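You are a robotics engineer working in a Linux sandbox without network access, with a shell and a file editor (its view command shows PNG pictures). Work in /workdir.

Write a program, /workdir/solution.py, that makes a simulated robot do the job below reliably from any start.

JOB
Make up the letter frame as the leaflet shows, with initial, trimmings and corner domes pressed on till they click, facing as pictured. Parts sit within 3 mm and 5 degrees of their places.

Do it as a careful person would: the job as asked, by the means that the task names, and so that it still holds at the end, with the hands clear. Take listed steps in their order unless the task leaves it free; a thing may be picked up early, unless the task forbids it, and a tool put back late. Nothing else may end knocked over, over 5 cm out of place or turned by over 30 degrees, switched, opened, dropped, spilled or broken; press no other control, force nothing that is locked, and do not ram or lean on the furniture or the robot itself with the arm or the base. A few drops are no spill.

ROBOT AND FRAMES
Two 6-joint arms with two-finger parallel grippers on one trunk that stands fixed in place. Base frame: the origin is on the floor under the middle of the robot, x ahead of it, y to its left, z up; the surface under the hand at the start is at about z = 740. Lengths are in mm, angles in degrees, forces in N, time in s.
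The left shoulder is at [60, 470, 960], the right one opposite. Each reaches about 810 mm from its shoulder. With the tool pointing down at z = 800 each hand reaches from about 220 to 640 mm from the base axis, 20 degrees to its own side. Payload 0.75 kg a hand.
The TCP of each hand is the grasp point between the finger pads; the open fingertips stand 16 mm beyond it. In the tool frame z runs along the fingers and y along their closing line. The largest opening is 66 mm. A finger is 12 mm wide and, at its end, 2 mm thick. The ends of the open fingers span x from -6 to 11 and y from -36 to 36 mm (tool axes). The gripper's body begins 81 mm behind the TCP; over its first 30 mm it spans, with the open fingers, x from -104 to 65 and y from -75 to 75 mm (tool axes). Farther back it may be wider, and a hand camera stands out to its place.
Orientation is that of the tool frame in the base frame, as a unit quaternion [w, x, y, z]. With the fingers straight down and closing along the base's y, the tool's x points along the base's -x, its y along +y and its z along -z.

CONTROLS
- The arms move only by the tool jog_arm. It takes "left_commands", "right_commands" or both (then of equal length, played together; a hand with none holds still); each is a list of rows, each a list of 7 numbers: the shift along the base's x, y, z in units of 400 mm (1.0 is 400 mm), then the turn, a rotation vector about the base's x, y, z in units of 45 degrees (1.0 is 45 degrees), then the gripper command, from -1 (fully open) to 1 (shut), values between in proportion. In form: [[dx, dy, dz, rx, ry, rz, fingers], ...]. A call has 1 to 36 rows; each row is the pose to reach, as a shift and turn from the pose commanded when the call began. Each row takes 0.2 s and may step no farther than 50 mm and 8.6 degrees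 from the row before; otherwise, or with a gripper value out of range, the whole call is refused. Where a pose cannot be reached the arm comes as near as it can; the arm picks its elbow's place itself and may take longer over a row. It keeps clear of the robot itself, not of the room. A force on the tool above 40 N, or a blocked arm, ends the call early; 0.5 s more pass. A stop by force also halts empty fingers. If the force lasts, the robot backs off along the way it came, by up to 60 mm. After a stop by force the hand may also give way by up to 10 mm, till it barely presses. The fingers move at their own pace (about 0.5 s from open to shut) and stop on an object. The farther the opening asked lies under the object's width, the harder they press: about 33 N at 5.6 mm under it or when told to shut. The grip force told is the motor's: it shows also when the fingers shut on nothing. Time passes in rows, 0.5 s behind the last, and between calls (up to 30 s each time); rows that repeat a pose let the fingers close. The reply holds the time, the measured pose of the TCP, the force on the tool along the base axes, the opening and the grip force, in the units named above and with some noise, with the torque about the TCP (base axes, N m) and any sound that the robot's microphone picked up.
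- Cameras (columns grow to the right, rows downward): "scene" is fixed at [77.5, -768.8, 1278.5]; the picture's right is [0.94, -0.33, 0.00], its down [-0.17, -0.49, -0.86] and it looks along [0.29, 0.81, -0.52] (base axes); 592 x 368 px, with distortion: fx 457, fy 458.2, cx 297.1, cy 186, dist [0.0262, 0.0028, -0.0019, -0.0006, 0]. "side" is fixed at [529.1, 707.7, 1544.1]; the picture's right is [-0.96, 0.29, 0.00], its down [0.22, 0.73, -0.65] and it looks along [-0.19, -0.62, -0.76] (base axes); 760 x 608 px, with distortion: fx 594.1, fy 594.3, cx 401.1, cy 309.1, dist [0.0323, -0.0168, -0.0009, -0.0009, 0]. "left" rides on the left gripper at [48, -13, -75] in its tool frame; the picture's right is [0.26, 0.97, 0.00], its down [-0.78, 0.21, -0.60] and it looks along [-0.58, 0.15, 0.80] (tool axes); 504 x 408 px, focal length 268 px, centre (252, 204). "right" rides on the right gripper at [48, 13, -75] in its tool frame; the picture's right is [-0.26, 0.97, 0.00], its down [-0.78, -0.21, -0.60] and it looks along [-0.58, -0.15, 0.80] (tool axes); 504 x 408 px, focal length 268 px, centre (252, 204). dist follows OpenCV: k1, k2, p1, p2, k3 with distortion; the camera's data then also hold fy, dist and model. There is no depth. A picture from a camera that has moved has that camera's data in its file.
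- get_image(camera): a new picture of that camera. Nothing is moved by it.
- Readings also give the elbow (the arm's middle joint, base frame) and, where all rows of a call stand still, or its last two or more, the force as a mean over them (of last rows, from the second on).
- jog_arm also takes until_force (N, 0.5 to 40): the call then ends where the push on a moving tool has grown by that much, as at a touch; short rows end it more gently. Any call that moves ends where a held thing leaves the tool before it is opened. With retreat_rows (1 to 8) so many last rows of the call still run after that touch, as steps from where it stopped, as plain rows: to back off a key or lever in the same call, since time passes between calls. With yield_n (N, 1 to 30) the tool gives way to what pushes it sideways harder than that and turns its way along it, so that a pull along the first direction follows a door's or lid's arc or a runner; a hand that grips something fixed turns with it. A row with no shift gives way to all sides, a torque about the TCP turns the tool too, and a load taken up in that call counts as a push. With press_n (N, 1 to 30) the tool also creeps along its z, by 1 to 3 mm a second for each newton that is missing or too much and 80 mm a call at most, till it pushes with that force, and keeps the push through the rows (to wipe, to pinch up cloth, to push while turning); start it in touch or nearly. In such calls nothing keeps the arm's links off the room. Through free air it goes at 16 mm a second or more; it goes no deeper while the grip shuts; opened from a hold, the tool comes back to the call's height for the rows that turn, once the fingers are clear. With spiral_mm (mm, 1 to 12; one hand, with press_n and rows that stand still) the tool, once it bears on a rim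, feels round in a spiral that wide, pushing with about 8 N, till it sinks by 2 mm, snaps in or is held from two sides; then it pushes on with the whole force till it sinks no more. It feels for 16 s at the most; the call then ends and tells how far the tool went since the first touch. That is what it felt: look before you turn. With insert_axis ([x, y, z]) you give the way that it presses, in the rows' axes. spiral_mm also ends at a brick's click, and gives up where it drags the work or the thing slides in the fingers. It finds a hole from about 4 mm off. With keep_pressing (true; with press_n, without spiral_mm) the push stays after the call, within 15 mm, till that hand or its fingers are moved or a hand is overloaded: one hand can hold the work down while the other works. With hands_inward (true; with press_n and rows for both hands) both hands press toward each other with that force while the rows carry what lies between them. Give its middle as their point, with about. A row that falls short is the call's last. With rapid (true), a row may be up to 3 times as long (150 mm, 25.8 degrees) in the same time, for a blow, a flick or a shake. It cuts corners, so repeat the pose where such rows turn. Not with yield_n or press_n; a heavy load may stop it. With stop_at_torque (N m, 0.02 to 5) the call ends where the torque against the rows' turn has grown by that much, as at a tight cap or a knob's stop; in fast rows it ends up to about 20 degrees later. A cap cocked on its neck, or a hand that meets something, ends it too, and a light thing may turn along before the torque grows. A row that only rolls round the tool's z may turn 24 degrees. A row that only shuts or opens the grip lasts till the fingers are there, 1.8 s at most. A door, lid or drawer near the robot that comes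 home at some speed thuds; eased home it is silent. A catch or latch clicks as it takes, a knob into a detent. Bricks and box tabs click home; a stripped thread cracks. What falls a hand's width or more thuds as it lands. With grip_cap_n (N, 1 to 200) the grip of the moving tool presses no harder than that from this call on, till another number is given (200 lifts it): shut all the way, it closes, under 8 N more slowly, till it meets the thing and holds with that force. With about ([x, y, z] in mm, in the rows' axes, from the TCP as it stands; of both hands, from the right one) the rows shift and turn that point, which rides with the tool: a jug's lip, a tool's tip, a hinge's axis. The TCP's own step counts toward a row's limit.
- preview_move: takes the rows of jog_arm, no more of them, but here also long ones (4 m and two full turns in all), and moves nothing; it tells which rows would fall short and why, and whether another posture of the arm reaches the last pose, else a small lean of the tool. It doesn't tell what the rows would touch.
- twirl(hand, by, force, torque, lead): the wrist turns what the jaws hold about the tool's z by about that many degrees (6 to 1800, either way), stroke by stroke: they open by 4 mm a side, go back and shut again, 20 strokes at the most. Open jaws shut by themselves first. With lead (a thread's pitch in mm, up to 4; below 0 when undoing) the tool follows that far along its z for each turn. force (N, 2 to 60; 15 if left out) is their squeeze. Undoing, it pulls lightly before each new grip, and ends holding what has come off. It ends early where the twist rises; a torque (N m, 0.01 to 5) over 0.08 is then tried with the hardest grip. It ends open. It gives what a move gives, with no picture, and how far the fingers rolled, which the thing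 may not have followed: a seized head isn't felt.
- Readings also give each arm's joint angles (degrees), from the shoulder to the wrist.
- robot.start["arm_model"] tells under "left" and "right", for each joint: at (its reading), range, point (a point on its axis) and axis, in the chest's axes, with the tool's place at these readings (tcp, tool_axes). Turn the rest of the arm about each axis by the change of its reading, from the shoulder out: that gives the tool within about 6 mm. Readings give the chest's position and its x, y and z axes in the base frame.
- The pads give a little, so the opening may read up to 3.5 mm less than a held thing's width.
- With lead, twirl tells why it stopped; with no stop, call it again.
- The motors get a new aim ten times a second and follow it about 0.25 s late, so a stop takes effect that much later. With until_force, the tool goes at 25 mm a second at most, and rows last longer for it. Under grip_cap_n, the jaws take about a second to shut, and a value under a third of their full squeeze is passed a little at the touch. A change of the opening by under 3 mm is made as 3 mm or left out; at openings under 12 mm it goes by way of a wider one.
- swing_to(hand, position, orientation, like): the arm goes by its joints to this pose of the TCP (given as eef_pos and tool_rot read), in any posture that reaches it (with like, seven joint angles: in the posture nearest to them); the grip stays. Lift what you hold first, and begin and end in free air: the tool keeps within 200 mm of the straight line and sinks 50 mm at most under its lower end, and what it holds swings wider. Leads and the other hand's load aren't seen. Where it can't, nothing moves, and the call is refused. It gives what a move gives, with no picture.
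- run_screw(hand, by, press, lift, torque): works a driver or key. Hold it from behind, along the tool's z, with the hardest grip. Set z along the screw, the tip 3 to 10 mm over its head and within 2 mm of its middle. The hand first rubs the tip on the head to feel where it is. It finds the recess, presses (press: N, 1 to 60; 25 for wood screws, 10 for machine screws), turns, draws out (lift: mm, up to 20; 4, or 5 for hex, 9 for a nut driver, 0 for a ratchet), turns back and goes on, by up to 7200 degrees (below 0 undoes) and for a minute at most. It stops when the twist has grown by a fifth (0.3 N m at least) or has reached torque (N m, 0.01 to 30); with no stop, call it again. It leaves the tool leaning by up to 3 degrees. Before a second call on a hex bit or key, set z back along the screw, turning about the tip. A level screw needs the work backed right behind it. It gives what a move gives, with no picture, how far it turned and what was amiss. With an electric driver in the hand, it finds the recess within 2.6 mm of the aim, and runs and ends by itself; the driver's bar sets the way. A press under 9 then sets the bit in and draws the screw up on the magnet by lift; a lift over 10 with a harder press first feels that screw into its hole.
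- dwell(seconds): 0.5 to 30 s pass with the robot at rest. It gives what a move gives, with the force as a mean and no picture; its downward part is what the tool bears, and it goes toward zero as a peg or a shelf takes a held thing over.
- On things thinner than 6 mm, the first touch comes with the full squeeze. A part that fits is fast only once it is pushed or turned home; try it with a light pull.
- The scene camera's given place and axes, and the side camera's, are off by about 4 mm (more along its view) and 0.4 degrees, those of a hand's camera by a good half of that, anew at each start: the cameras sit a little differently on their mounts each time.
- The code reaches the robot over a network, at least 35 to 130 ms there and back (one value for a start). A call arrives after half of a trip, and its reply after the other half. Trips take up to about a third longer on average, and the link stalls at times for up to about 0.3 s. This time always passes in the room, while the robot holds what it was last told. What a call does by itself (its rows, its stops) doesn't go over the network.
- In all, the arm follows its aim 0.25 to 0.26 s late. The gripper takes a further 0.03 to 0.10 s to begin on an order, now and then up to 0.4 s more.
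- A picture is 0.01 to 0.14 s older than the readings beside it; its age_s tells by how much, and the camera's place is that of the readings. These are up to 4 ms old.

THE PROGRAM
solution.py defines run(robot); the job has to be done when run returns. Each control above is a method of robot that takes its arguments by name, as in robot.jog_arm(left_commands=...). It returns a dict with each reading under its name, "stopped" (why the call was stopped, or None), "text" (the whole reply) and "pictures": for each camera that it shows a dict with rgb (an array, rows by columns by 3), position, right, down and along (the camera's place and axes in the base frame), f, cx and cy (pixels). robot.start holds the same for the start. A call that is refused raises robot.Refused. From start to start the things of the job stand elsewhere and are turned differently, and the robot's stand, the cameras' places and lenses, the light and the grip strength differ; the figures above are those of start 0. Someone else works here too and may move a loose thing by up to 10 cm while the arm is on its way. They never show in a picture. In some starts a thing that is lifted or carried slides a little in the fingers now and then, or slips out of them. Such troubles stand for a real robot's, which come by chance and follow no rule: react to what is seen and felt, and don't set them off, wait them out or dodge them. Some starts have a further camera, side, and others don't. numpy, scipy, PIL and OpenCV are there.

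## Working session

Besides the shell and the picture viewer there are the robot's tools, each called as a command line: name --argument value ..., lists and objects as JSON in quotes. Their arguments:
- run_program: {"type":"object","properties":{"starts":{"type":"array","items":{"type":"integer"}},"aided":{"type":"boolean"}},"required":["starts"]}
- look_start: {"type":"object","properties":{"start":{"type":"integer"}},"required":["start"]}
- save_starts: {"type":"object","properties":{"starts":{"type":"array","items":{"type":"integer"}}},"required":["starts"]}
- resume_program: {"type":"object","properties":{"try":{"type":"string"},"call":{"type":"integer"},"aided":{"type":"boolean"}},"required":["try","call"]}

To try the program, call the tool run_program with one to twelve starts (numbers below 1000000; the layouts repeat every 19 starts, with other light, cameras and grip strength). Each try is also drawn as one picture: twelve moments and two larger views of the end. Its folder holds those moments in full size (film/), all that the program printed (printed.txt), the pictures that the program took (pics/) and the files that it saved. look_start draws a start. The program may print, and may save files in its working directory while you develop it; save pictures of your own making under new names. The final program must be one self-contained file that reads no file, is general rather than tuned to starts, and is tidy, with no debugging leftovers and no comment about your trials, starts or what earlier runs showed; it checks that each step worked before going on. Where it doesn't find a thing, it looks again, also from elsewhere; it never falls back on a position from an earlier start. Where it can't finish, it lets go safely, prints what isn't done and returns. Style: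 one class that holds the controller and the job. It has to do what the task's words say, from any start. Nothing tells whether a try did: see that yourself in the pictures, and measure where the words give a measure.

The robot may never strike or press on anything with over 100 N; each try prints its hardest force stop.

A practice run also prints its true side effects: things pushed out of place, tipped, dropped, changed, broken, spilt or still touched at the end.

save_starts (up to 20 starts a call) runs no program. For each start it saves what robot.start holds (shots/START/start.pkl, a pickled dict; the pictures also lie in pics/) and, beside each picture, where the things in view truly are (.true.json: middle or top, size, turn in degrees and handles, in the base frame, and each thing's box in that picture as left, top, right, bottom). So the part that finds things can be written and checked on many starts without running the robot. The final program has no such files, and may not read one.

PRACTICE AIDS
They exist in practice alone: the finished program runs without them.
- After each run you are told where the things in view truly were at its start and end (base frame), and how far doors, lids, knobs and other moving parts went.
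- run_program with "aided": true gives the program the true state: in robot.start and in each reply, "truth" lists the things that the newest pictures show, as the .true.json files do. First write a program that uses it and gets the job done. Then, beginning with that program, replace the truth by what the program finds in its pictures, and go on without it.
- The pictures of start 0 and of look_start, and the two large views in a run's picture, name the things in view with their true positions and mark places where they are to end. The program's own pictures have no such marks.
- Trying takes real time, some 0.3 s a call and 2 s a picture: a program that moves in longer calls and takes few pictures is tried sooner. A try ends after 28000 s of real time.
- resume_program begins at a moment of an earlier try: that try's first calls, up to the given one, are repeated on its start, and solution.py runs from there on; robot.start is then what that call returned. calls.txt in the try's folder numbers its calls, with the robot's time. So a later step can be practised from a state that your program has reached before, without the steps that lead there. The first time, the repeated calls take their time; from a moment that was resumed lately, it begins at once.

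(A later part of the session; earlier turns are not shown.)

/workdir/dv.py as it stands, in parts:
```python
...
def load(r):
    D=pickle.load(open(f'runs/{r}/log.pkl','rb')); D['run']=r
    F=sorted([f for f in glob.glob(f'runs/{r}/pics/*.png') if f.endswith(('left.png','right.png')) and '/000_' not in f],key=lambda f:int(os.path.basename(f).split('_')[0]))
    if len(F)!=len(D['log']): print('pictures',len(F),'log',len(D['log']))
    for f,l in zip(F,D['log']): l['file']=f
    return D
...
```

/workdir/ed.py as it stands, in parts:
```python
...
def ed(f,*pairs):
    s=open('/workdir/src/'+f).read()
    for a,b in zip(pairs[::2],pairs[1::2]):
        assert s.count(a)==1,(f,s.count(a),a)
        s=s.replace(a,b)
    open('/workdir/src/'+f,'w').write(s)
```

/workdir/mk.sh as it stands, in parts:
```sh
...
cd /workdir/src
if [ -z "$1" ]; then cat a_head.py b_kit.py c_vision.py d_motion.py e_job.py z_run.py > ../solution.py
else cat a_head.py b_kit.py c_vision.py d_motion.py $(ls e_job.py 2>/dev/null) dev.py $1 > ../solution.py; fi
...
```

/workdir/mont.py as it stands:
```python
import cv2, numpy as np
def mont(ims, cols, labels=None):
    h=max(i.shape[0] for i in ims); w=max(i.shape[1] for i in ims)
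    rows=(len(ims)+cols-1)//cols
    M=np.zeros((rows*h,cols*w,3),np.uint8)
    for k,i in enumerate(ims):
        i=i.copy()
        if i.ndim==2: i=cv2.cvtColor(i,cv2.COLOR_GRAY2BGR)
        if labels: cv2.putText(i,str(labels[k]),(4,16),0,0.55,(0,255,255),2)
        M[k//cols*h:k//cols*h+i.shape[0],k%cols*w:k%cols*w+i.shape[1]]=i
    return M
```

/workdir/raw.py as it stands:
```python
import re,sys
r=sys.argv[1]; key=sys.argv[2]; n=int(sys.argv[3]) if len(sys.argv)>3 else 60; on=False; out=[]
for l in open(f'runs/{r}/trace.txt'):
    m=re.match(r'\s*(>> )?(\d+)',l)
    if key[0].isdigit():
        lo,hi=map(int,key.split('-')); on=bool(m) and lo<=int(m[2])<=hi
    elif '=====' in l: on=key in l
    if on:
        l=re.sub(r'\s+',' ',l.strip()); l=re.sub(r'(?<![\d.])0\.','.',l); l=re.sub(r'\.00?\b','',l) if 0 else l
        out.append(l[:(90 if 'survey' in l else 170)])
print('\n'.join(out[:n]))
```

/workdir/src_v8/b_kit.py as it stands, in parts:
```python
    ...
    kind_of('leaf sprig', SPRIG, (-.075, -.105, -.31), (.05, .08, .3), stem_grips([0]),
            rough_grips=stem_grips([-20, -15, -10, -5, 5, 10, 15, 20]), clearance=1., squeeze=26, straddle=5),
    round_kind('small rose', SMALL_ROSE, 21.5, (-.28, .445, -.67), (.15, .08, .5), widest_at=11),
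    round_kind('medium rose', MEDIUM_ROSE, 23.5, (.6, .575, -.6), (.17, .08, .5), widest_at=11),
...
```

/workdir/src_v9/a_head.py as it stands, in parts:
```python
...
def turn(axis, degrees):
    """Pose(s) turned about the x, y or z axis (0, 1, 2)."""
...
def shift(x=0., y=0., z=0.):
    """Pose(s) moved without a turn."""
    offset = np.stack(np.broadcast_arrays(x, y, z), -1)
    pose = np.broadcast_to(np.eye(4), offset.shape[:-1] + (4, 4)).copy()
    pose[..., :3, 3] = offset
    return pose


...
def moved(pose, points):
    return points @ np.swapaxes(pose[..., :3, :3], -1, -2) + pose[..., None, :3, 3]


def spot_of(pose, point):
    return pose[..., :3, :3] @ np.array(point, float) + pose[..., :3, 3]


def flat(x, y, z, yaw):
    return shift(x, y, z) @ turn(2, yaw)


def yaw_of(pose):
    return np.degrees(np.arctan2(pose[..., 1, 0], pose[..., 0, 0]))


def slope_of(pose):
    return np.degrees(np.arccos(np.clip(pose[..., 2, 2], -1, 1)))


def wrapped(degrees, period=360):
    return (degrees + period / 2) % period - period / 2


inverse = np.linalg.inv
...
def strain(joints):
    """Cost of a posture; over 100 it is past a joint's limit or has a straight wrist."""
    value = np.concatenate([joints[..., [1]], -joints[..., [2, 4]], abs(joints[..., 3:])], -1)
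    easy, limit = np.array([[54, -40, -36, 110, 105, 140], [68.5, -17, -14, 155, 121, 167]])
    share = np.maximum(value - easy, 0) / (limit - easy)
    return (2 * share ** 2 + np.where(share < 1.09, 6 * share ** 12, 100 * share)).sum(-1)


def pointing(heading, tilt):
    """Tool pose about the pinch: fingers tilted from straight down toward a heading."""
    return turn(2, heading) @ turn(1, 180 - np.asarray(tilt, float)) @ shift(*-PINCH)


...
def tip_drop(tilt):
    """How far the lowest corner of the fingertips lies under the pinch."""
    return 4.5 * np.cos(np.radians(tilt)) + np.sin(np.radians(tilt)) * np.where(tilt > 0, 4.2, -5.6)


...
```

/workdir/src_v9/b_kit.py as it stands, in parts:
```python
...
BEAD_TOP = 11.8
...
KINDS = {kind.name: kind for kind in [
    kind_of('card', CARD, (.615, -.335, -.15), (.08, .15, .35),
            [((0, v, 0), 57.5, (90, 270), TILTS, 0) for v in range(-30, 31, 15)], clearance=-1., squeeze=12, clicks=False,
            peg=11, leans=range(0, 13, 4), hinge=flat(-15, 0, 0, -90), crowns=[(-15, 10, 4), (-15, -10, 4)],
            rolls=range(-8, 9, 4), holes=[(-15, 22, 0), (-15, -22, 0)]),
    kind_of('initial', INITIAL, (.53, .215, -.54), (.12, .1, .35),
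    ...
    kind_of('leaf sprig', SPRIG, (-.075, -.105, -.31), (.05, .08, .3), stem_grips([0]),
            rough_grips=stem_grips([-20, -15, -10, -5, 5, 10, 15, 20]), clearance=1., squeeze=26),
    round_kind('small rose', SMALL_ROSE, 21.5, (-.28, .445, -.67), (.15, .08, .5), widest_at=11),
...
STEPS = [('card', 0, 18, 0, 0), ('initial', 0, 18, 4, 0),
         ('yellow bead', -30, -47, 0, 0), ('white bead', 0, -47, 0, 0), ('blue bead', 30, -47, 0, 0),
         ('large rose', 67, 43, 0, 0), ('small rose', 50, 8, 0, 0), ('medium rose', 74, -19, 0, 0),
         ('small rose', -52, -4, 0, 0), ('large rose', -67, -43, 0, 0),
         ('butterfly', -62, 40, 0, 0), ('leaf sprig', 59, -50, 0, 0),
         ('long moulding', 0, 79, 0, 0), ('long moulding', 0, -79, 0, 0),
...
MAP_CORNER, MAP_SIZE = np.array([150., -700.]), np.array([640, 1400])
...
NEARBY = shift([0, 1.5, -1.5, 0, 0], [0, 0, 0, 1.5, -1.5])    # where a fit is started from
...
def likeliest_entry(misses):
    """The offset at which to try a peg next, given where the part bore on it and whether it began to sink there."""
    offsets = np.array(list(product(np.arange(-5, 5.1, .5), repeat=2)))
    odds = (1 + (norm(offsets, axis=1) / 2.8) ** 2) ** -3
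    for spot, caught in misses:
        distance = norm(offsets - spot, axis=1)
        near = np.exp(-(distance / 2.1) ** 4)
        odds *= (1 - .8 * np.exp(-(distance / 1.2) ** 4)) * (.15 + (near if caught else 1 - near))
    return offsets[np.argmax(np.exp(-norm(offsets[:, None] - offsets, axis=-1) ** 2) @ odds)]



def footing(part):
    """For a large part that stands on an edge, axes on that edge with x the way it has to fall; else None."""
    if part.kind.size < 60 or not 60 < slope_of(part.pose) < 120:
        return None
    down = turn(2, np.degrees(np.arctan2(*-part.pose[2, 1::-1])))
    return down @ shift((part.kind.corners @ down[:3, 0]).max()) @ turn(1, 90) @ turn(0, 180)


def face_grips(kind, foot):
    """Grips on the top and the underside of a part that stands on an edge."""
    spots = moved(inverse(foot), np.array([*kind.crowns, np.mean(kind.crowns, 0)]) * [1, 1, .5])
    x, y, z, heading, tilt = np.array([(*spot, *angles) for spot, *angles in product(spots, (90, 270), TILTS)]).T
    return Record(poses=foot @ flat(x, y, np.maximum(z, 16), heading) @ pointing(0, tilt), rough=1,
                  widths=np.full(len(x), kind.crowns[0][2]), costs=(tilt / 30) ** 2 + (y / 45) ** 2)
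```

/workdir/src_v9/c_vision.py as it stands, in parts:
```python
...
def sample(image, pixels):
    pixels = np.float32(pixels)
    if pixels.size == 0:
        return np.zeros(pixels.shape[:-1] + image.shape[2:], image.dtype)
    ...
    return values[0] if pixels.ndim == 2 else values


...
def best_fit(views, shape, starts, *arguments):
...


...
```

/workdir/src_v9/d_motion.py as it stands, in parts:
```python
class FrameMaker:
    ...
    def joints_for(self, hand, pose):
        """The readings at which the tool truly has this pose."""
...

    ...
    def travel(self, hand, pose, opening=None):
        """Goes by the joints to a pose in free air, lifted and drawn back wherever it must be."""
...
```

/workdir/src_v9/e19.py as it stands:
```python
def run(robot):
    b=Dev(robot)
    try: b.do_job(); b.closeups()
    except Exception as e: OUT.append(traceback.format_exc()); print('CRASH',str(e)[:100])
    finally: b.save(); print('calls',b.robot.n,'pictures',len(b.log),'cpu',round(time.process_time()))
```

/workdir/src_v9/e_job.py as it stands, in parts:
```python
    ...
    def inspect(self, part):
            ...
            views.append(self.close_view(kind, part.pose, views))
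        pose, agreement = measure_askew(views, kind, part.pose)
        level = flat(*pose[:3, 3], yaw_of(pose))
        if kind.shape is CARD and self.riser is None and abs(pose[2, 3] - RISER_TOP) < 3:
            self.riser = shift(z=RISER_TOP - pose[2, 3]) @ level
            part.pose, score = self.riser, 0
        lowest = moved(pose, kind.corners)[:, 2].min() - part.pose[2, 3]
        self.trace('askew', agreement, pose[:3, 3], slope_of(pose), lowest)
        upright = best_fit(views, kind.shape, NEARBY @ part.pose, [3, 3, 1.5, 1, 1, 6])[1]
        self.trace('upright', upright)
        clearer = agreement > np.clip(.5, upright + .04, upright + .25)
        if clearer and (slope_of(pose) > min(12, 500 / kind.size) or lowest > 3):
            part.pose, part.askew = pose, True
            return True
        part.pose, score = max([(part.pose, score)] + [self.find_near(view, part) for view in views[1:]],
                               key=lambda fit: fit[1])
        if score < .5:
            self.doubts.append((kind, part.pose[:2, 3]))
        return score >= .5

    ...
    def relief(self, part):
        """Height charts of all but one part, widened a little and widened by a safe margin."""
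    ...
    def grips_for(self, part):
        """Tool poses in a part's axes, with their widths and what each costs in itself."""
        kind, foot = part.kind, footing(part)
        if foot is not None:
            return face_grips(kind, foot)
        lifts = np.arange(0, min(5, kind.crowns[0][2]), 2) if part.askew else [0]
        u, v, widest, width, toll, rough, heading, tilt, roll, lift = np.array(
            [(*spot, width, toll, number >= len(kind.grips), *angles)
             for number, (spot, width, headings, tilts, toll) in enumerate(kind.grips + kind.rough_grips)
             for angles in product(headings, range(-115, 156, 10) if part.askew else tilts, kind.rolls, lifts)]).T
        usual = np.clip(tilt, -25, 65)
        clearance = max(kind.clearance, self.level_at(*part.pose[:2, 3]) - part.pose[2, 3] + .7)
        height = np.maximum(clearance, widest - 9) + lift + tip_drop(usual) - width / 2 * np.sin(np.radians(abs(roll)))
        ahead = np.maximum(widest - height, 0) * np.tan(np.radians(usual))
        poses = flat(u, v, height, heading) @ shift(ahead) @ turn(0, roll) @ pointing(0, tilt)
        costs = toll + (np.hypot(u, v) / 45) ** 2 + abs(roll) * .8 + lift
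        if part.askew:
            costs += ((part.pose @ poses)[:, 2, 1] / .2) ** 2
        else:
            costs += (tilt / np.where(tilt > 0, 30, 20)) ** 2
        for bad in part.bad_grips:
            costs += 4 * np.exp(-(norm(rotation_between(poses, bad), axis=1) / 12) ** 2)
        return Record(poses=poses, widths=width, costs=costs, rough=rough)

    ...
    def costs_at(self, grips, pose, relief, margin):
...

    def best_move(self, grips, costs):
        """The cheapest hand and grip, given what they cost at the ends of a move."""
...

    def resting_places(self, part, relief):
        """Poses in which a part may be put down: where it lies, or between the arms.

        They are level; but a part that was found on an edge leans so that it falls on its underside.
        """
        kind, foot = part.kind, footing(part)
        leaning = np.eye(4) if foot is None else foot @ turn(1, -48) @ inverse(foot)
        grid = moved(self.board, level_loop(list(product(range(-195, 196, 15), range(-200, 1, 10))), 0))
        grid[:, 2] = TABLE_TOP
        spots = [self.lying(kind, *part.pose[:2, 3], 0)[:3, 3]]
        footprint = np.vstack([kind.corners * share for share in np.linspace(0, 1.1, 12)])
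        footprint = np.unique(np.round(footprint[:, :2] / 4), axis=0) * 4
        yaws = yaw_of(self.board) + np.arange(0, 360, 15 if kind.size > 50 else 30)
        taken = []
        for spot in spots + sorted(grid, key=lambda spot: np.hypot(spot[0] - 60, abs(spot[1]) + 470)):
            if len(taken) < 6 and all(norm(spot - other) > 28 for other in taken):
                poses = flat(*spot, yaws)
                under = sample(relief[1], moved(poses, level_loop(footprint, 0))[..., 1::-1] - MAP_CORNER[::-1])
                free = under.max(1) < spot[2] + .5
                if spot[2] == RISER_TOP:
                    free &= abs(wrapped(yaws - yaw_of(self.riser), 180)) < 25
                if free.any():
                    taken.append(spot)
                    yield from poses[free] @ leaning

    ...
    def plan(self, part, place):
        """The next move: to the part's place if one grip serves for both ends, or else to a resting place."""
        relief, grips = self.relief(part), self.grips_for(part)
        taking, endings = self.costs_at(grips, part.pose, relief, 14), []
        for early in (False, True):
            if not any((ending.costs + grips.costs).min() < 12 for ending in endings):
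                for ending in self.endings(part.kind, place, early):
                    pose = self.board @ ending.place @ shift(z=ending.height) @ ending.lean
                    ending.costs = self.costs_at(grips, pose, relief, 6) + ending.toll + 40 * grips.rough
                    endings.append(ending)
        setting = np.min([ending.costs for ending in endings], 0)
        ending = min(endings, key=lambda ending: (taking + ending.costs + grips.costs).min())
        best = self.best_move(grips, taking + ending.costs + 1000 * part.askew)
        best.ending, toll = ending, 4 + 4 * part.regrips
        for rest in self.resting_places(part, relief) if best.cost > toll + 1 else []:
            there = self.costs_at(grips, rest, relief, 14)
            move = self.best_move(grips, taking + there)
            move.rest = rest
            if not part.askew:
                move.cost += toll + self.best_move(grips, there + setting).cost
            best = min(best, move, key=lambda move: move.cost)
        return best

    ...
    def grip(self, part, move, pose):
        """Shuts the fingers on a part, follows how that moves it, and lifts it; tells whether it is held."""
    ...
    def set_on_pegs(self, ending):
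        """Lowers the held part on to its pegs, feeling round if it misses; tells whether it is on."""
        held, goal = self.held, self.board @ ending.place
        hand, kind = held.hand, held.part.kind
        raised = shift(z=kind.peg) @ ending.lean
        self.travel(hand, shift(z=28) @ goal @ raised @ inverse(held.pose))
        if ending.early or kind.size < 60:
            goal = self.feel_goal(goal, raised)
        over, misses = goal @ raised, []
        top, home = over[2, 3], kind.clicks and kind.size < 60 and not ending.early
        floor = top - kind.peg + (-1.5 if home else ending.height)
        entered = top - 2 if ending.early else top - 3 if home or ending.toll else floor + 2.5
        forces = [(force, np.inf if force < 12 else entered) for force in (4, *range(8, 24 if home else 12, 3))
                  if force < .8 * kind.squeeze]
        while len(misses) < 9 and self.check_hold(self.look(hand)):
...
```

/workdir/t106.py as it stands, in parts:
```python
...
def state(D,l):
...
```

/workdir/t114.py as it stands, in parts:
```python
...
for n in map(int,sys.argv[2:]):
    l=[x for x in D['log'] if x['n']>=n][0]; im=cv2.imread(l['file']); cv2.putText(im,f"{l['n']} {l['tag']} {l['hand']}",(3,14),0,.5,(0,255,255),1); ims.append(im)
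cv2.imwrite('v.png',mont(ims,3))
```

View /workdir/v1.png

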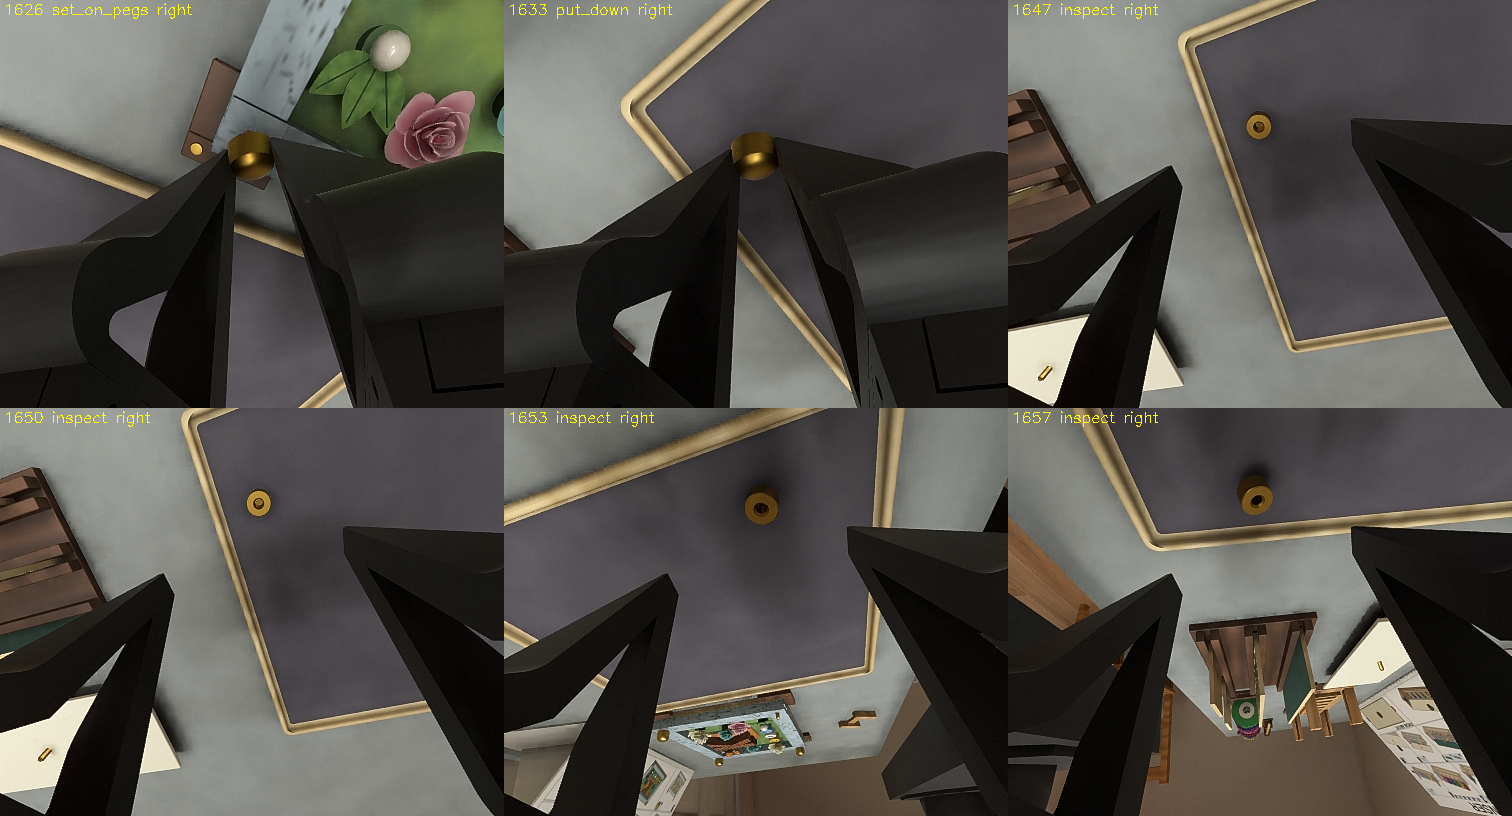

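View /workdir/v.png

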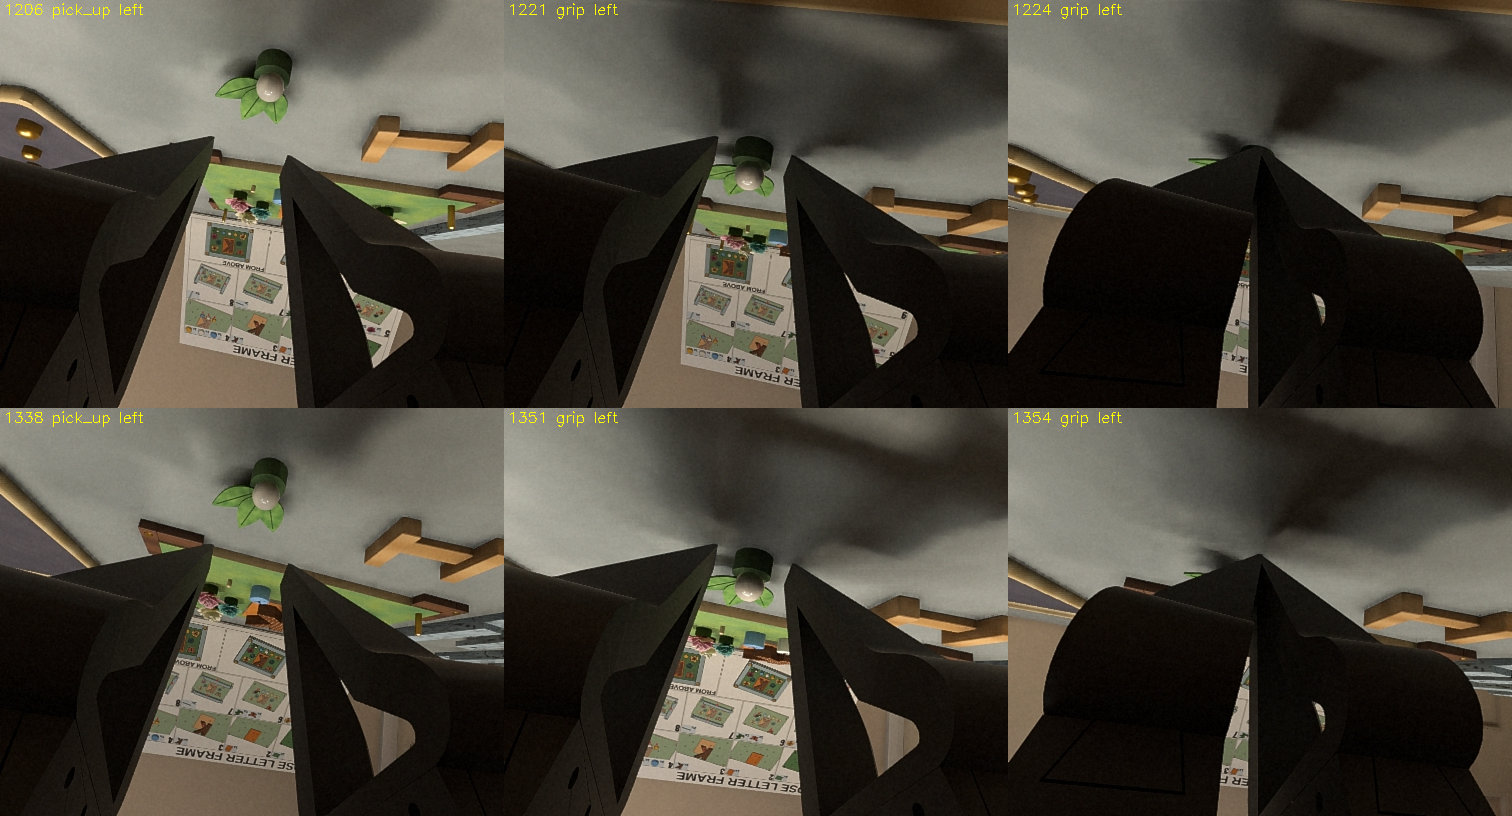

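```bash
cd /workdir; cat dv.py | head -40; cat > t119.py <<'E'
from dv import *
D=load(sys.argv[1]); ims=[]
for n in map(int,sys.argv[2:]):
    l=[x for x in D['log'] if x['n']>=n][0]; im=cv2.imread(l['file']); im=cv2.resize(im[105:215,195:305],None,fx=3,fy=3,interpolation=cv2.INTER_CUBIC); cv2.putText(im,f"{l['n']} {l['tag']} {l['hand']}",(3,14),0,.5,(0,255,255),1); ims.append(im)
cv2.imwrite('v.png',mont(ims,len(ims) if len(ims)<5 else 4))
E
python3 t119.py 036_start288 1601 1611 1626 1633; python3 - <<'E'
from dv import *
D=load('036_start296')
for l in D['log']:
    if l['n'] in (1206,1221,1422,1438,1461,1477,1543): print(l['n'],l['q'].round(1),l['now']['left_eef_pos'],l['now']['left_elbow'])
print(D['board'][:3,3],D['errors']['left'].round(1))
E
sed -n '1418,1462p' runs/036_start296/calls.txt | cut -c1-150 | head -30
```

```text
from lib import *
import pickle,sys,glob,time,os
from mont import mont
np.set_printoptions(precision=2,suppress=True,linewidth=220)
def load(r):
    D=pickle.load(open(f'runs/{r}/log.pkl','rb')); D['run']=r
    F=sorted([f for f in glob.glob(f'runs/{r}/pics/*.png') if f.endswith(('left.png','right.png')) and '/000_' not in f],key=lambda f:int(os.path.basename(f).split('_')[0]))
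    if len(F)!=len(D['log']): print('pictures',len(F),'log',len(D['log']))
    for f,l in zip(F,D['log']): l['file']=f
    return D
def picture(D,l):
    return dict(rgb=cv2.imread(l['file'])[...,::-1],f=267.5,cx=252.,cy=204.)
def view(D,l):
    e=l.get('err',D['errors'][l['hand']]); h=l['hand']
    v=make_view(picture(D,l),camera_pose(h,l['q'],e),camera_mount(h,e),l['w']); v.tool=v.pose@inverse(camera_mount(h,e)); v.green=l.get('green',D.get('green',{}).get(h)); return v
def draw(v,shape,pose,size=130,zoom=3,at=None,label=None):
    c=project(v,moved(pose,np.array([[0,0,6.]])))[0] if at is None else at
    M=np.array([[-zoom,0,size*zoom/2+zoom*c[0]],[0,-zoom,size*zoom/2+zoom*c[1]]]); im=np.uint8(cv2.warpAffine(255*(v.image[...,::-1]/255)**.8,M,(int(size*zoom),)*2,flags=cv2.INTER_CUBIC).clip(0,255))
    p,n=contour(v,shape,pose)
    for q in project(v,moved(pose,p))@M[:,:2].T+M[:,2]: cv2.circle(im,tuple(np.int32(q*8)),6,(255,0,255) if zoom<0 else (0,0,255),-1,cv2.LINE_AA,3)
    if label: cv2.putText(im,label,(3,14),0,.45,(0,255,255),1)
    return im
DATA=['013_start104','014_start107','014_start106','014_start100','014_start116']

def greens(D):
    D['green']={}; P=moved(D['board'],level_loop(list(product(range(-90,91,15),range(-70,71,14))),0))
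    for h in HANDS:
        C=[]
        for l in D['log']:
            if l['tag']=='cal' and l['hand']==h:
                v=view(D,l); px=project(v,P); C.append(sample(v.image,px)[sample(v.clear,px)>0])
        D['green'][h]=np.median(np.vstack(C),0)

def recal(D):
    b=FrameMaker.__new__(FrameMaker); b.errors=dict(D['errors']); b.board=D['board']; b.sightings=list(D['sight']); b.fingertips={}
    for _ in range(2):
        for h in HANDS:
            V=[view(D,l) for l in D['log'] if l['hand']==h and l['tag'] in('cal','calibrate') and l['w']>65]
            b.fingertips[h]=Record(pixels=fingertips_in(V,camera_mount(h,b.errors[h])),focal=267.5,centre=V[0].centre)
        b.adjust_calibration()
1206 [-65.4  45.4  79.5  48.   41.  -90.4] [387.8, -12.7, 798.8] [166.0, 238.0, 1128.0]
1221 [-65.3  49.9  79.3  52.1  38.5 -95. ] [388.7, -9.6, 760.1] [172.0, 227.0, 1108.1]
1422 [-39.2  70.7  21.9 -28.3  60.7  46.3] [545.0, -32.5, 832.2] [295.0, 279.2, 1002.9]
1438 [-38.4  68.4  12.4 -28.3  65.2  45.1] [559.1, -35.5, 919.1] [296.0, 283.0, 1015.0]
1461 [-39.1  66.2  41.4 -34.5  43.4  57.7] [545.8, -24.4, 784.7] [292.1, 282.1, 1026.7]
1477 [-38.9  70.8  25.  -33.4  49.8  54.2] [565.3, -45.1, 832.0] [296.1, 280.0, 1002.2]
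1543 [-38.7  52.1  62.9 -34.   38.2  60.5] [519.6, 12.9, 812.2] [273.1, 299.0, 1098.2]
[589.84  16.75 747.79] [-1.5 -1.   0.3  3.3 -0.9  1.3 -0.  -1.5  2.1 -2.6 -0.  -0.  -0.1  0.2 -0.5  0.4 -0.3  0.  -0.2  1.   0.   0.2  0.2 -0.   2.2 -0.1  0.5 -0.2 -0.   0.1]
1418 2286.9 s get_image
1419 2288.8 s jog_arm
1420 2293.4 s jog_arm
1421 2294.5 s dwell
1422 2294.7 s get_image
1423 2296.9 s jog_arm
1424 2303.6 s jog_arm
1425 2304.6 s jog_arm
1426 2305.6 s jog_arm
1427 2306.7 s jog_arm
1428 2307.7 s jog_arm
1429 2308.7 s jog_arm
1430 2309.8 s jog_arm
1431 2310.8 s jog_arm
1432 2311.9 s jog_arm
1433 2312.9 s jog_arm
1434 2313.9 s jog_arm
1435 2315.5 s jog_arm
1436 2316.7 s dwell
1437 2317.8 s dwell
1438 2317.9 s get_image
1439 2322.6 s jog_arm
1440 2327.3 s jog_arm
1441 2328.3 s jog_arm
1442 2329.3 s jog_arm
1443 2330.3 s jog_arm
1444 2331.3 s jog_arm
1445 2332.4 s jog_arm
1446 2333.4 s jog_arm
1447 2334.4 s jog_arm
```

View /workdir/v.png

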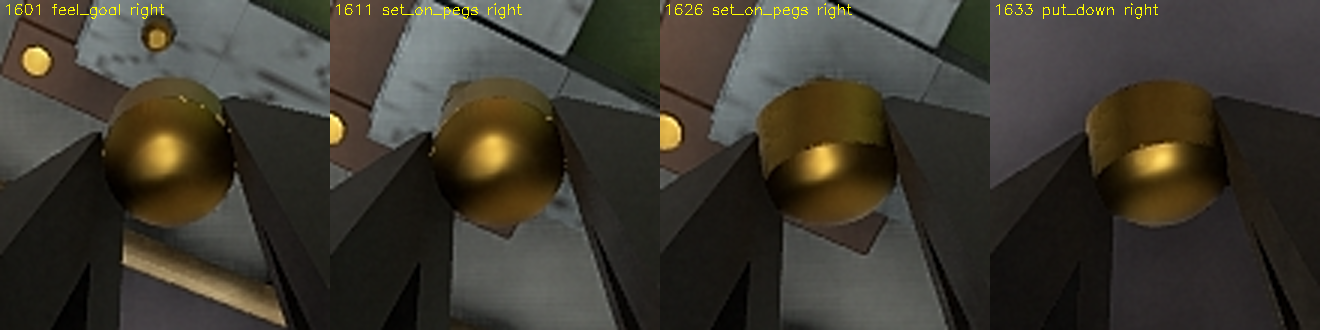

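```bash
cd /workdir; cat > t120.py <<'E'
from t106 import *
D=load('036_start296'); l=[x for x in D['log'] if x['n']>=1422][0]; b=state(D,l); K=KINDS['leaf sprig']
goal=b.board@flat(59,-50,0,0); H=l['held'][1]; print('held',yaw_of(goal@inverse(H)@turn(2,90))-90, 180-slope_of(goal@inverse(H)))
for z in (0,7,35): q=b.joints_for('left',shift(z=z)@goal@inverse(H)); print(z,q.round(1),strain(q))
for tilt in (25,30,35,40,45,50):
    print(tilt,end=' ')
    for h in (0,5,10,15,20,25,30,40):
        T=goal@flat(*spot_of(turn(2,h),(-4.5,0,1+tip_drop(tilt))),h)@pointing(0,tilt); q=b.joints_for('left',shift(z=[0,35])@T); print(f'| {h}: {q[0,1]:.0f},{q[0,2]:.0f} {q[1,1]:.0f},{q[1,2]:.0f} s{strain(q).max():.0f}',end=' ')
    print()
E
python3 t120.py; grep -h -A3 ' straighten ' runs/03[3-6]_*/trace.txt | grep -v twisted | cut -c1-100 | head -40; for r in $(ls -d runs/0[23]*_start*); do n=${r##*start}; [ $((n%19)) = 11 ] && [ -f $r/trace.txt ] && { echo $r; python3 raw.py $(basename $r) 'leaf sprig' 100 | grep 'plan\|shut\|set \|placed\|pressed\|FAIL' | cut -c1-110| head -14; }; done
```

```text
held -80.69140340091214 35.02606370453469
0 [-39.   76.9  20.5 -29.5  58.4  48. ] 165.14121072857068
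7 [-39.   75.8  21.3 -29.5  58.7  47.9] 157.00056219955258
35 [-39.   72.7  22.2 -28.9  60.6  46.8] 133.42945521809006
25 | 0: 79,12 76,12 s305 | 5: 79,12 76,12 s305 | 10: 79,12 76,12 s305 | 15: 79,12 76,12 s305 | 20: 79,12 76,12 s305 | 25: 79,12 76,12 s305 | 30: 79,12 76,12 s305 | 40: 79,12 76,12 s305 
30 | 0: 80,12 77,12 s311 | 5: 80,12 77,12 s311 | 10: 80,12 77,12 s311 | 15: 80,12 77,12 s311 | 20: 77,17 74,18 s174 | 25: 73,26 70,26 s136 | 30: 71,30 68,30 s121 | 40: 69,34 66,34 s14 
35 | 0: 81,12 78,12 s318 | 5: 81,12 78,12 s318 | 10: 76,22 72,23 s159 | 15: 71,31 68,32 s123 | 20: 69,37 65,38 s9 | 25: 67,41 63,41 s3 | 30: 66,43 62,44 s2 | 40: 64,46 61,46 s1 
40 | 0: 82,12 79,12 s326 | 5: 75,26 71,28 s151 | 10: 70,36 66,37 s115 | 15: 67,42 63,43 s4 | 20: 65,46 61,47 s1 | 25: 64,49 60,50 s1 | 30: 62,52 59,53 s1 | 40: 61,54 57,55 s1 
45 | 0: 78,23 73,26 s171 | 5: 71,36 67,38 s124 | 10: 68,43 64,45 s5 | 15: 65,49 61,50 s1 | 20: 63,53 59,54 s1 | 25: 62,56 58,57 s1 | 30: 61,58 57,59 s1 | 40: 60,61 55,62 s3 
50 | 0: 75,32 70,35 s148 | 5: 70,42 65,44 s113 | 10: 67,49 62,50 s3 | 15: 64,54 60,55 s1 | 20: 62,58 58,59 s1 | 25: 61,61 56,62 s1 | 30: 60,63 55,64 s3 | 40: 59,65 54,67 s131 
494 straighten left 0.35 -6.00
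515 placed 0.92 [0.5 -0.2 1.5] 5.00
515 straighten left 0.35 -5.00
529 placed 0.92 [0.5 0.3 1.5] 0.00
   >> 551 heard: snap
--
617 straighten left 0.71 3.07
631 placed 0.64 [0.4 0.3 -0.0] -0.54
631 ===== small rose [50.0 8.0] cpu 61
--
361 straighten left 0.00 7.00
377 placed 0.89 [-0.7 0.8 1.5] 1.00
   >> 393 heard: snap
--
574 straighten right 1.56 4.00
600 placed 0.81 [1.0 0.2 0.0] 1.00
600 ===== large rose [67.0 43.0] cpu 57
--
690 straighten right 6.57 -3.20
705 unsure 0.52 [0.8 -0.2 -0.0] 0.08
708 placed 0.63 [-0.1 1.2 0.0] -0.04
--
641 straighten left 0.00 -7.05
655 unsure 0.83 [-3.5 2.1 1.5] 8.05
658 placed 0.90 [0.4 1.3 1.5] 7.04
658 straighten left 0.00 -7.04
673 unsure 0.82 [-3.5 2.1 1.5] 6.04
676 placed 0.89 [0.8 1.2 1.5] 5.94
676 straighten left 0.00 -5.94
690 unsure 0.85 [-3.2 2.2 1.5] 5.94
693 placed 0.91 [0.7 1.3 1.5] 6.46
693 straighten left 0.00 -6.46
707 unsure 0.82 [-3.3 2.1 1.5] 5.46
710 placed 0.92 [1.1 1.3 1.5] 5.77
--
396 straighten left 0.15 3.00
415 placed 0.95 [-0.5 -0.7 0.0] -2.00
415 ===== blue bead [30.0 -47.0] cpu 37
--
528 straighten right 3.91 -14.62
runs/022_start30
runs/023_start49
1356 plan right 18.44 tilt 35.00 rest ([389.7 -26.6 740.0] -30.40)
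1384 shut .00 .10 [-3.8 .1] 2.82
1398 plan left 319.51 tilt 15.00 rest ([389.9 3.4 740.0] -30.40)
1398 FAILED no grip brings the leaf sprig to its place
runs/025_start68
1125 plan right 17.32 tilt 40.00 rest (lean .00 False)
1157 shut 33.30 .71 [-1.0 -.8] -.00
1388 FAILED the leaf sprig would not go on
runs/029_start87
1294 plan right 21.17 tilt 40.00 rest ([419.0 -26.2 740.0] -30.39)
1314 shut 13.60 .74 [.5 -.1] -.00
1332 plan left 10.86 tilt 40.00 rest (lean .00 False)
1354 shut 13.60 .60 [1.2 -.3] -.00
1378 set .00 .00 -.66 10
1387 placed .64 [.7 .2 .0] -.83
runs/033_start125
1222 plan right 56.97 tilt 40.00 rest ([389.4 -25.8 740.0] -15.34)
1243 shut 13.70 .72 [.2 .2 .1] -.32
1261 plan left 48.16 tilt 40.00 rest (lean .00 False)
1283 shut .00 .29 [1.4 -.6 2.7] .87
1296 plan left 53.76 tilt 40.00 rest (lean .00 False)
1324 shut 13.70 .64 [.2 -1.2 -.1] 1.00
1357 set .00 .00 28.63 10
1369 set .00 .00 21.82 10
1382 set .00 .00 18.81 10
1396 set .00 .00 15.87 10
1413 set .00 .00 17.65 10
1432 set .00 .00 18.12 10
1448 set .00 .00 21.93 10
1464 set .00 .00 15.16 10
runs/033_start87
1044 plan right 59.86 tilt 35.00 rest ([389.6 -26.8 740.0] -30.40)
1065 shut 13.60 .72 [.3 -.1 -.1] .33
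1083 plan left 50.51 tilt 40.00 rest (lean .00 False)
1103 shut 13.60 .66 [.9 -.7 1.2] -6.30
1134 set .00 .00 .30 11
1138 placed .62 [.3 .1 .0] -.76
runs/035_start201
1164 plan right 59.02 tilt 40.00 rest ([389.7 -25.8 740.0] -15.39)
1189 shut 13.60 .60 [.0 .6 .0] 8.01
1205 plan left 50.10 tilt 40.00 rest (lean .00 False)
1223 shut 13.40 .69 [.1 -.9 .0] .05
1255 set .00 .00 .05 11
1259 placed .64 [1.8 1.0 .0] -.15
runs/036_start296
1157 plan right 59.31 tilt 40.00 rest ([389.5 -26.8 740.0] -30.40)
1184 shut 13.60 .60 [1.0 .5 -.0] 3.99
1202 plan left 50.47 tilt 40.00 rest (lean .00 False)
1224 shut .00 .37 [-.0 .3 .2] -4.26
1237 plan left 59.47 tilt 50.00 rest (lean .00 False)
1278 plan right .08 tilt 15.00 rest ([414.1 -42.9 740.0] -15.40)
1300 shut 14.00 .70 [.3 -.6 -.1] 1.51
1334 plan left 54.88 tilt 40.00 rest (lean .00 False)
1354 shut .00 .12 [-.2 .7 .0] 2.03
1392 plan left 63.37 tilt 35.00 rest (lean .00 False)
1416 shut 13.60 .44 [-2.0 .3 1.2] .28
1458 set .00 .00 10.01 False
1474 set .00 .00 85.06 False
1491 set .00 .00 73.27 False
```

```bash
cd /workdir; python3 - <<'E'
from ed import ed
ed('b_kit.py',"clearance=1., squeeze=26),","clearance=1., squeeze=26,\n            leans=range(-12, 13, 4)),",
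"""def face_grips(kind, foot):""",'''def ways_to_rest(part):
    """How a part is put down: level; but off an edge so that it falls flat, and off its top on to a side."""
    foot = footing(part)
    if foot is not None:
        return [foot @ turn(1, -48) @ inverse(foot)]
    if slope_of(part.pose) > 120:
        return [shift(z=-moved(side, part.kind.corners)[:, 2].min()) @ side for side in turn(1, [90, -90])]
    return [np.eye(4)]


def face_grips(kind, foot):''',
"""likeliest_entry_placeholder""" if False else "@ odds)]\n\n\n\n","@ odds)]\n\n\n")
ed('e_job.py','''        """Poses in which a part may be put down: where it lies, or between the arms.

        They are level; but a part that was found on an edge leans so that it falls on its underside.
        """
        kind, foot = part.kind, footing(part)
        leaning = np.eye(4) if foot is None else foot @ turn(1, -48) @ inverse(foot)
''','''        """Poses in which a part may be put down: where it lies, or between the arms."""
        kind = part.kind
''',
"yield from poses[free] @ leaning","yield from (pose @ way for pose, way in product(poses[free], ways_to_rest(part)))",
"range(-115, 156, 10) if part.askew","range(-175, 180, 10) if part.askew",
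"""        ahead = np.maximum(widest - height, 0) * np.tan(np.radians(usual))
""","""        ahead = np.maximum(widest - height, 0) * np.tan(np.radians(usual))
        from_below = abs(tilt) > 110
        height[from_below], ahead[from_below] = kind.crowns[0][2] - 8 - lift[from_below], 0
""",
"""        upright = best_fit(views, kind.shape, NEARBY @ part.pose, [3, 3, 1.5, 1, 1, 6])[1]
""","""        standing, upright = best_fit(views, kind.shape, NEARBY @ part.pose, [3, 3, 1.5, 1, 1, 6])
""",
"""        if score < .5:
            self.doubts""","""        if kind.letter and score < .3 and upright > .65:    # a bead that shows no letter lies face down
            part.pose, part.askew = standing @ shift(z=BEAD_TOP) @ turn(0, 180), True
            return True
        if score < .5:
            self.doubts""",
"""        self.travel(hand, shift(z=28) @ goal @ raised @ inverse(held.pose))
""","""        low, high = shift(z=[0, 28]) @ goal @ raised @ inverse(held.pose)
        if strain(self.joints_for(hand, np.array([low, high]))).max() > 125:    # it has turned in the fingers
            return False
        self.travel(hand, high)
""")
E
./mk.sh e19.py; python3 plans.py 11 18 4; cat resume.py; cat > t121.py <<'E'
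from t106 import *
D=load('036_start288'); l=[x for x in D['log'] if x['n']>=1661][0]; b=state(D,l); p=[p for p in b.parts if not p.done][0]; p.askew=True
for pose in (p.pose, flat(305,-305,757,20)@turn(0,180)):
  p.pose=pose
  for i in range(2):
    t=time.time(); m=b.plan(p,flat(*STEPS[17][1:])); print(slope_of(p.pose),m.cost,m.hand,m.grip[:3,3],180-slope_of(p.pose@m.grip),180-slope_of(m.rest@m.grip),m.rest[:3,3],slope_of(m.rest),time.time()-t); p.pose=m.rest
E
python3 t121.py
```

```text
11  c:L0>L45l4(9) i:R45(8) yb:R40 wb:R35 bb:R30 lr:R45 sr:R35 mr:R0>R30 sr:R20>L30 lr:R0>L20 b:R25>L35 ls:R40>L40l12e(21) lm:L35l24e(44) lm:L20 sm:L-15 sm:L5>R35 cd:R0>L40 cd:R45 cd:R10>L5 cd:R10 6s
18  c:L0>L30 i:L35 yb:R0>L15 wb:R0>L20 bb:R40 lr:R0>L50(20) sr:R0>L40 mr:R0>R35 sr:R0>L20 lr:R5>L10 b:R-5>L30 ls:R25>L40 lm:L35l16e(30) lm:L-5 sm:L-10 sm:L0>R35 cd:R0>L30 cd:R55(25) cd:R5>L5 cd:R20 9s
 4  c:L25 i:L25 yb:R40 wb:R35 bb:R30 lr:R40 sr:R35 mr:R20 sr:R0>L10 lr:R0>L0 b:R0>L25 ls:R10>L25 lm:L40l4(10) lm:L-5 sm:L5 sm:L15>R35 cd:R0>L20 cd:R35 cd:R0>L0 cd:R-5 6s
# resume.py RUN logcall firststep [laststep] [extra code file]: builds a dev program that carries on from that moment
import sys,pickle,base64,os
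r,n,k=sys.argv[1],int(sys.argv[2]),int(sys.argv[3]); k2=int(sys.argv[4]) if len(sys.argv)>4 else 20
D=pickle.load(open(f'runs/{r}/log.pkl','rb')); l=[x for x in D['log'] if x['n']>=n][0]
L=lambda a: None if a is None else a.tolist()
S=dict(errors={h:L(e) for h,e in D['errors'].items()},board=L(D['board']),tray=L(l['tray']),riser=L(l['riser']),parts=[(a,L(b),c) for a,b,c in l['parts']],
       green={x['hand']:L(x['green']) for x in D['log']},active=l['hand'])
code=f'''S={S!r}
def run(robot):
    b=Dev(robot); A=lambda a: None if a is None else np.array(a)
    try:
        b.errors={{h:A(e) for h,e in S['errors'].items()}}; b.board,b.tray,b.riser=A(S['board']),A(S['tray']),A(S['riser']); b.green={{h:A(g) for h,g in S['green'].items()}}
        b.right_limit=moved(b.tray,TRAY_RIM.solids[0])[:,1].min()-10; b.surveys=1; b.active=S['active']
        for p,(_,pose,done) in zip(b.parts,S['parts']): p.pose,p.done=A(pose),done
        for h in HANDS:
            b.swing(h,b.readings(h)+play_of_joints(h,b.readings(h))[0]); b.set_fingers(h,66); b.open_view[h]=b.look(h)
        EXTRA
        for name,*place in STEPS[{k}:{k2}]: b.fit_part(name,flat(*place))
        b.closeups()
    except Exception as e: OUT.append(traceback.format_exc()); print('CRASH',str(e)[:100])
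    finally: b.save(); print('calls',b.robot.n,'pictures',len(b.log),'cpu',round(time.process_time()))
'''
extra=open(sys.argv[5]).read() if len(sys.argv)>5 else 'def extra(b): pass\n'
open('src/e18.py','w').write(extra+code.replace('EXTRA','extra(b)')); os.system('./mk.sh e18.py')
print([(i,a) for i,(a,b,c) in enumerate(l['parts']) if not c])
165.53916671506545 3.1215878158113406 right [-11.14   1.96  -2.66] 38.900799201627336 45.86397053617526 [260.51  -3.37 748.  ] 90.0 3.2658708095550537
90.0 102.0 left [-3.61  0.   20.22] 55.000000000000014 35.0 [260.51  -3.37 740.  ] 0.0 2.422971248626709
180.0 6.0 right [11.14 -1.96 -4.66] 45.0 45.86397053617526 [260.51  -3.37 748.  ] 90.0 3.336733818054199
90.0 102.0 left [ 3.61 -0.   20.22] 55.000000000000014 35.0 [260.51  -3.37 740.  ] 0.0 2.428253173828125
```

```bash
cd /workdir; python3 - <<'E'
from ed import ed
ed('b_kit.py','''    """How a part is put down: level; but off an edge so that it falls flat, and off its top on to a side."""
    foot = footing(part)
    if foot is not None:
        return [foot @ turn(1, -48) @ inverse(foot)]
    if slope_of(part.pose) > 120:
        return [shift(z=-moved(side, part.kind.corners)[:, 2].min()) @ side for side in turn(1, [90, -90])]
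    return [np.eye(4)]
''','''    """How a part may be put down: level or, to right it, so that it falls flat or lies on a side for a new grip."""
    foot = footing(part)
    if foot is not None:
        return [foot @ turn(1, -48) @ inverse(foot)]
    ways = turn(1, [0, 20, -20, 90, -90] if part.kind.size < 60 and slope_of(part.pose) > 45 else [0])
    return shift(z=-moved(ways, part.kind.corners)[..., 2].min(1)) @ ways
''')
ed('e_job.py','''        for rest in self.resting_places(part, relief) if best.cost > toll + 1 else []:
            there = self.costs_at(grips, rest, relief, 14)
            move = self.best_move(grips, taking + there)
            move.rest = rest
            if not part.askew:
                move.cost''','''        rests = [(rest, self.costs_at(grips, rest, relief, 14) + slope_of(rest) / 8)
                 for rest in self.resting_places(part, relief) if best.cost > toll + 1]
        if part.askew and rests:
            setting = np.min([there for rest, there in rests if slope_of(rest) < 60], 0)
        for rest, there in rests:
            move = self.best_move(grips, taking + there)
            move.rest = rest
            if not part.askew or slope_of(rest) > 60:
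                move.cost''')
E
./mk.sh e19.py; cat >> t121.py <<'E'
for yaw in range(0,360,45):
    p.pose=flat(345,-250,752,yaw)@turn(0,90); m=b.plan(p,flat(*STEPS[17][1:])); print(yaw,m.cost,m.hand,m.grip[:3,3],180-slope_of(p.pose@m.grip),180-slope_of(m.rest@m.grip),m.rest[:3,3],slope_of(m.rest))
E
python3 t121.py
```

```text
165.53916671506545 32.52593042333551 right [-11.31   0.    -2.66] 41.33977583700309 45.0 [290.51  -2.98 748.  ] 90.0 8.740510940551758
90.0 0.8349063739347571 left [-10.16   0.    15.98] 54.999999999999986 35.0 [290.51  -2.98 740.  ] 0.0 9.190512418746948
180.0 35.0 right [11.14 -1.96 -4.66] 45.0 45.86397053617526 [290.51  -2.98 748.  ] 90.0 7.996646881103516
90.0 2.499999999999999 right [12.57  0.    9.89] 24.99999999999997 45.00000000000003 [290.51  -2.98 742.74] 19.999999999999993 8.845141649246216
0 102.0 right [-0.   -0.76 20.06] 74.99999999999999 15.0 [ 345. -250.  744.] 0.0
45 102.0 right [ 0.    1.45 20.42] 64.99999999999997 25.0 [ 345. -250.  744.] 0.0
90 0.2784520587546063 right [ 0.    7.54 18.18] 35.0 54.999999999999986 [230.13  26.24 740.  ] 0.0
135 0.023042141235341682 right [ 0.    5.66 19.47] 45.0 45.0 [230.51  -3.76 740.  ] 0.0
180 0.2784520587546063 right [ 0.    7.54 18.18] 35.0 54.999999999999986 [230.13  26.24 740.  ] 0.0
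225 8.436148777472947e-31 right [ 0.    5.66 19.47] 45.0 45.0 [230.51  -3.76 740.  ] 0.0
270 0.8104720738287207 right [-1.96 11.14 14.1 ] 45.86397053617526 44.99999999999997 [ 345. -250.  744.] 0.0
315 102.4026996307878 right [ 0.   12.3   5.51] 5.0 85.0 [ 345. -250.  744.] 0.0
```

```bash
cd /workdir; cat > t122.py <<'E'
from t106 import *
D=load('036_start288'); l=[x for x in D['log'] if x['n']>=1661][0]; b=state(D,l); p=[p for p in b.parts if not p.done][0]; p.askew=True
print(b.tray[:3,3],yaw_of(b.tray),b.right_limit)
p.pose=flat(345,-250,752,0)@turn(0,90); R=b.relief(p); g=b.grips_for(p); c=b.costs_at(g,p.pose,R,14)+g.costs
ok=np.nonzero(c[1]<20)[0]; W=p.pose@g.poses[ok]
print(sorted({(round(float(np.degrees(np.arctan2(w[1,2],-w[2,2])))),int(np.sign(w[1,0]))) for w in W}))
print(sample(R[0],np.array([[y,345.] for y in range(-400,-200,10)])-MAP_CORNER[::-1]))
E
python3 t122.py
```

```text
[ 372. -204.  744.] 90.07795583964797 -340.18492302360596
[(-55, 1), (-45, -1), (-45, 1), (-35, -1), (-35, 1), (-25, -1), (-25, 1), (-15, -1), (-15, 1), (-5, -1), (-5, 1), (5, -1), (5, 1), (15, -1)]
[825. 825. 825. 825. 825. 825. 740. 753. 753. 744. 744. 744. 744. 744. 744. 744. 744. 744. 744. 744.]
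```

```bash
cd /workdir; python3 - <<'E'
from ed import ed
ed('b_kit.py','''    ways = turn(1, [0, 20, -20, 90, -90] if part.kind.size < 60 and slope_of(part.pose) > 45 else [0])
''','''    down = lowest_side(part.pose)
    down += min((wrapped(heading - down, 180) for grip in part.kind.grips for heading in grip[2]), key=abs)
    slopes = [0, 20, 90] if part.kind.size < 60 and slope_of(part.pose) > 45 else [0]
    ways = turn(2, down) @ turn(1, slopes) @ turn(2, -down)
''',"down = turn(2, np.degrees(np.arctan2(*-part.pose[2, 1::-1])))","down = turn(2, lowest_side(part.pose))")
ed('a_head.py','''def wrapped(''','''def lowest_side(pose):
    """The way, about its own z axis, in which a sloping thing is lowest."""
    return np.degrees(np.arctan2(-pose[2, 1], -pose[2, 0]))


def wrapped(''')
E
./mk.sh e19.py; python3 t121.py
```

```text
165.53916671506545 41.19257320291052 right [-5.08  8.8  -6.54] 20.766515095634247 55.6072549000222 [290.51  -2.98 747.97] 90.0 5.468716144561768
90.0 0.2530620814688152 left [-3.87 10.63 14.1 ] 45.0 44.99999999999997 [260.51  -3.37 740.  ] 0.0 6.609234571456909
180.0 128.5 right [ 0.   12.63  8.47] 74.99999999999999 14.999999999999972 [260.51  -3.37 748.  ] 90.0 5.460099458694458
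90.0 0.0032499279564263796 right [ 0.   11.31 14.1 ] 45.0 44.99999999999997 [260.51  -3.37 740.  ] 0.0 6.4347825050354
0 26.5 right [ 0.   12.3  10.65] 5.0 5.0 [260.51  -3.37 748.  ] 90.0
45 3.253842240176144 right [ 1.83 10.4  14.68] 17.963860129831374 55.350307680025864 [230.13  26.24 742.74] 19.999999999999993
90 0.2784520587546063 right [ 0.    7.54 18.18] 35.0 54.999999999999986 [230.13  26.24 740.  ] 0.0
135 0.023042141235341682 right [ 0.    5.66 19.47] 45.0 45.0 [230.51  -3.76 740.  ] 0.0
180 0.2784520587546063 right [ 0.    7.54 18.18] 35.0 54.999999999999986 [230.13  26.24 740.  ] 0.0
225 8.436148777472947e-31 right [ 0.    5.66 19.47] 45.0 45.0 [230.51  -3.76 740.  ] 0.0
270 0.8104720738287207 right [-1.96 11.14 14.1 ] 45.86397053617526 44.99999999999997 [ 345. -250.  744.] 0.0
315 13.818796520818564 right [-1.83 10.4  14.68] 17.963860129831346 55.350307680025864 [290.51  -2.98 742.74] 19.999999999999993
```

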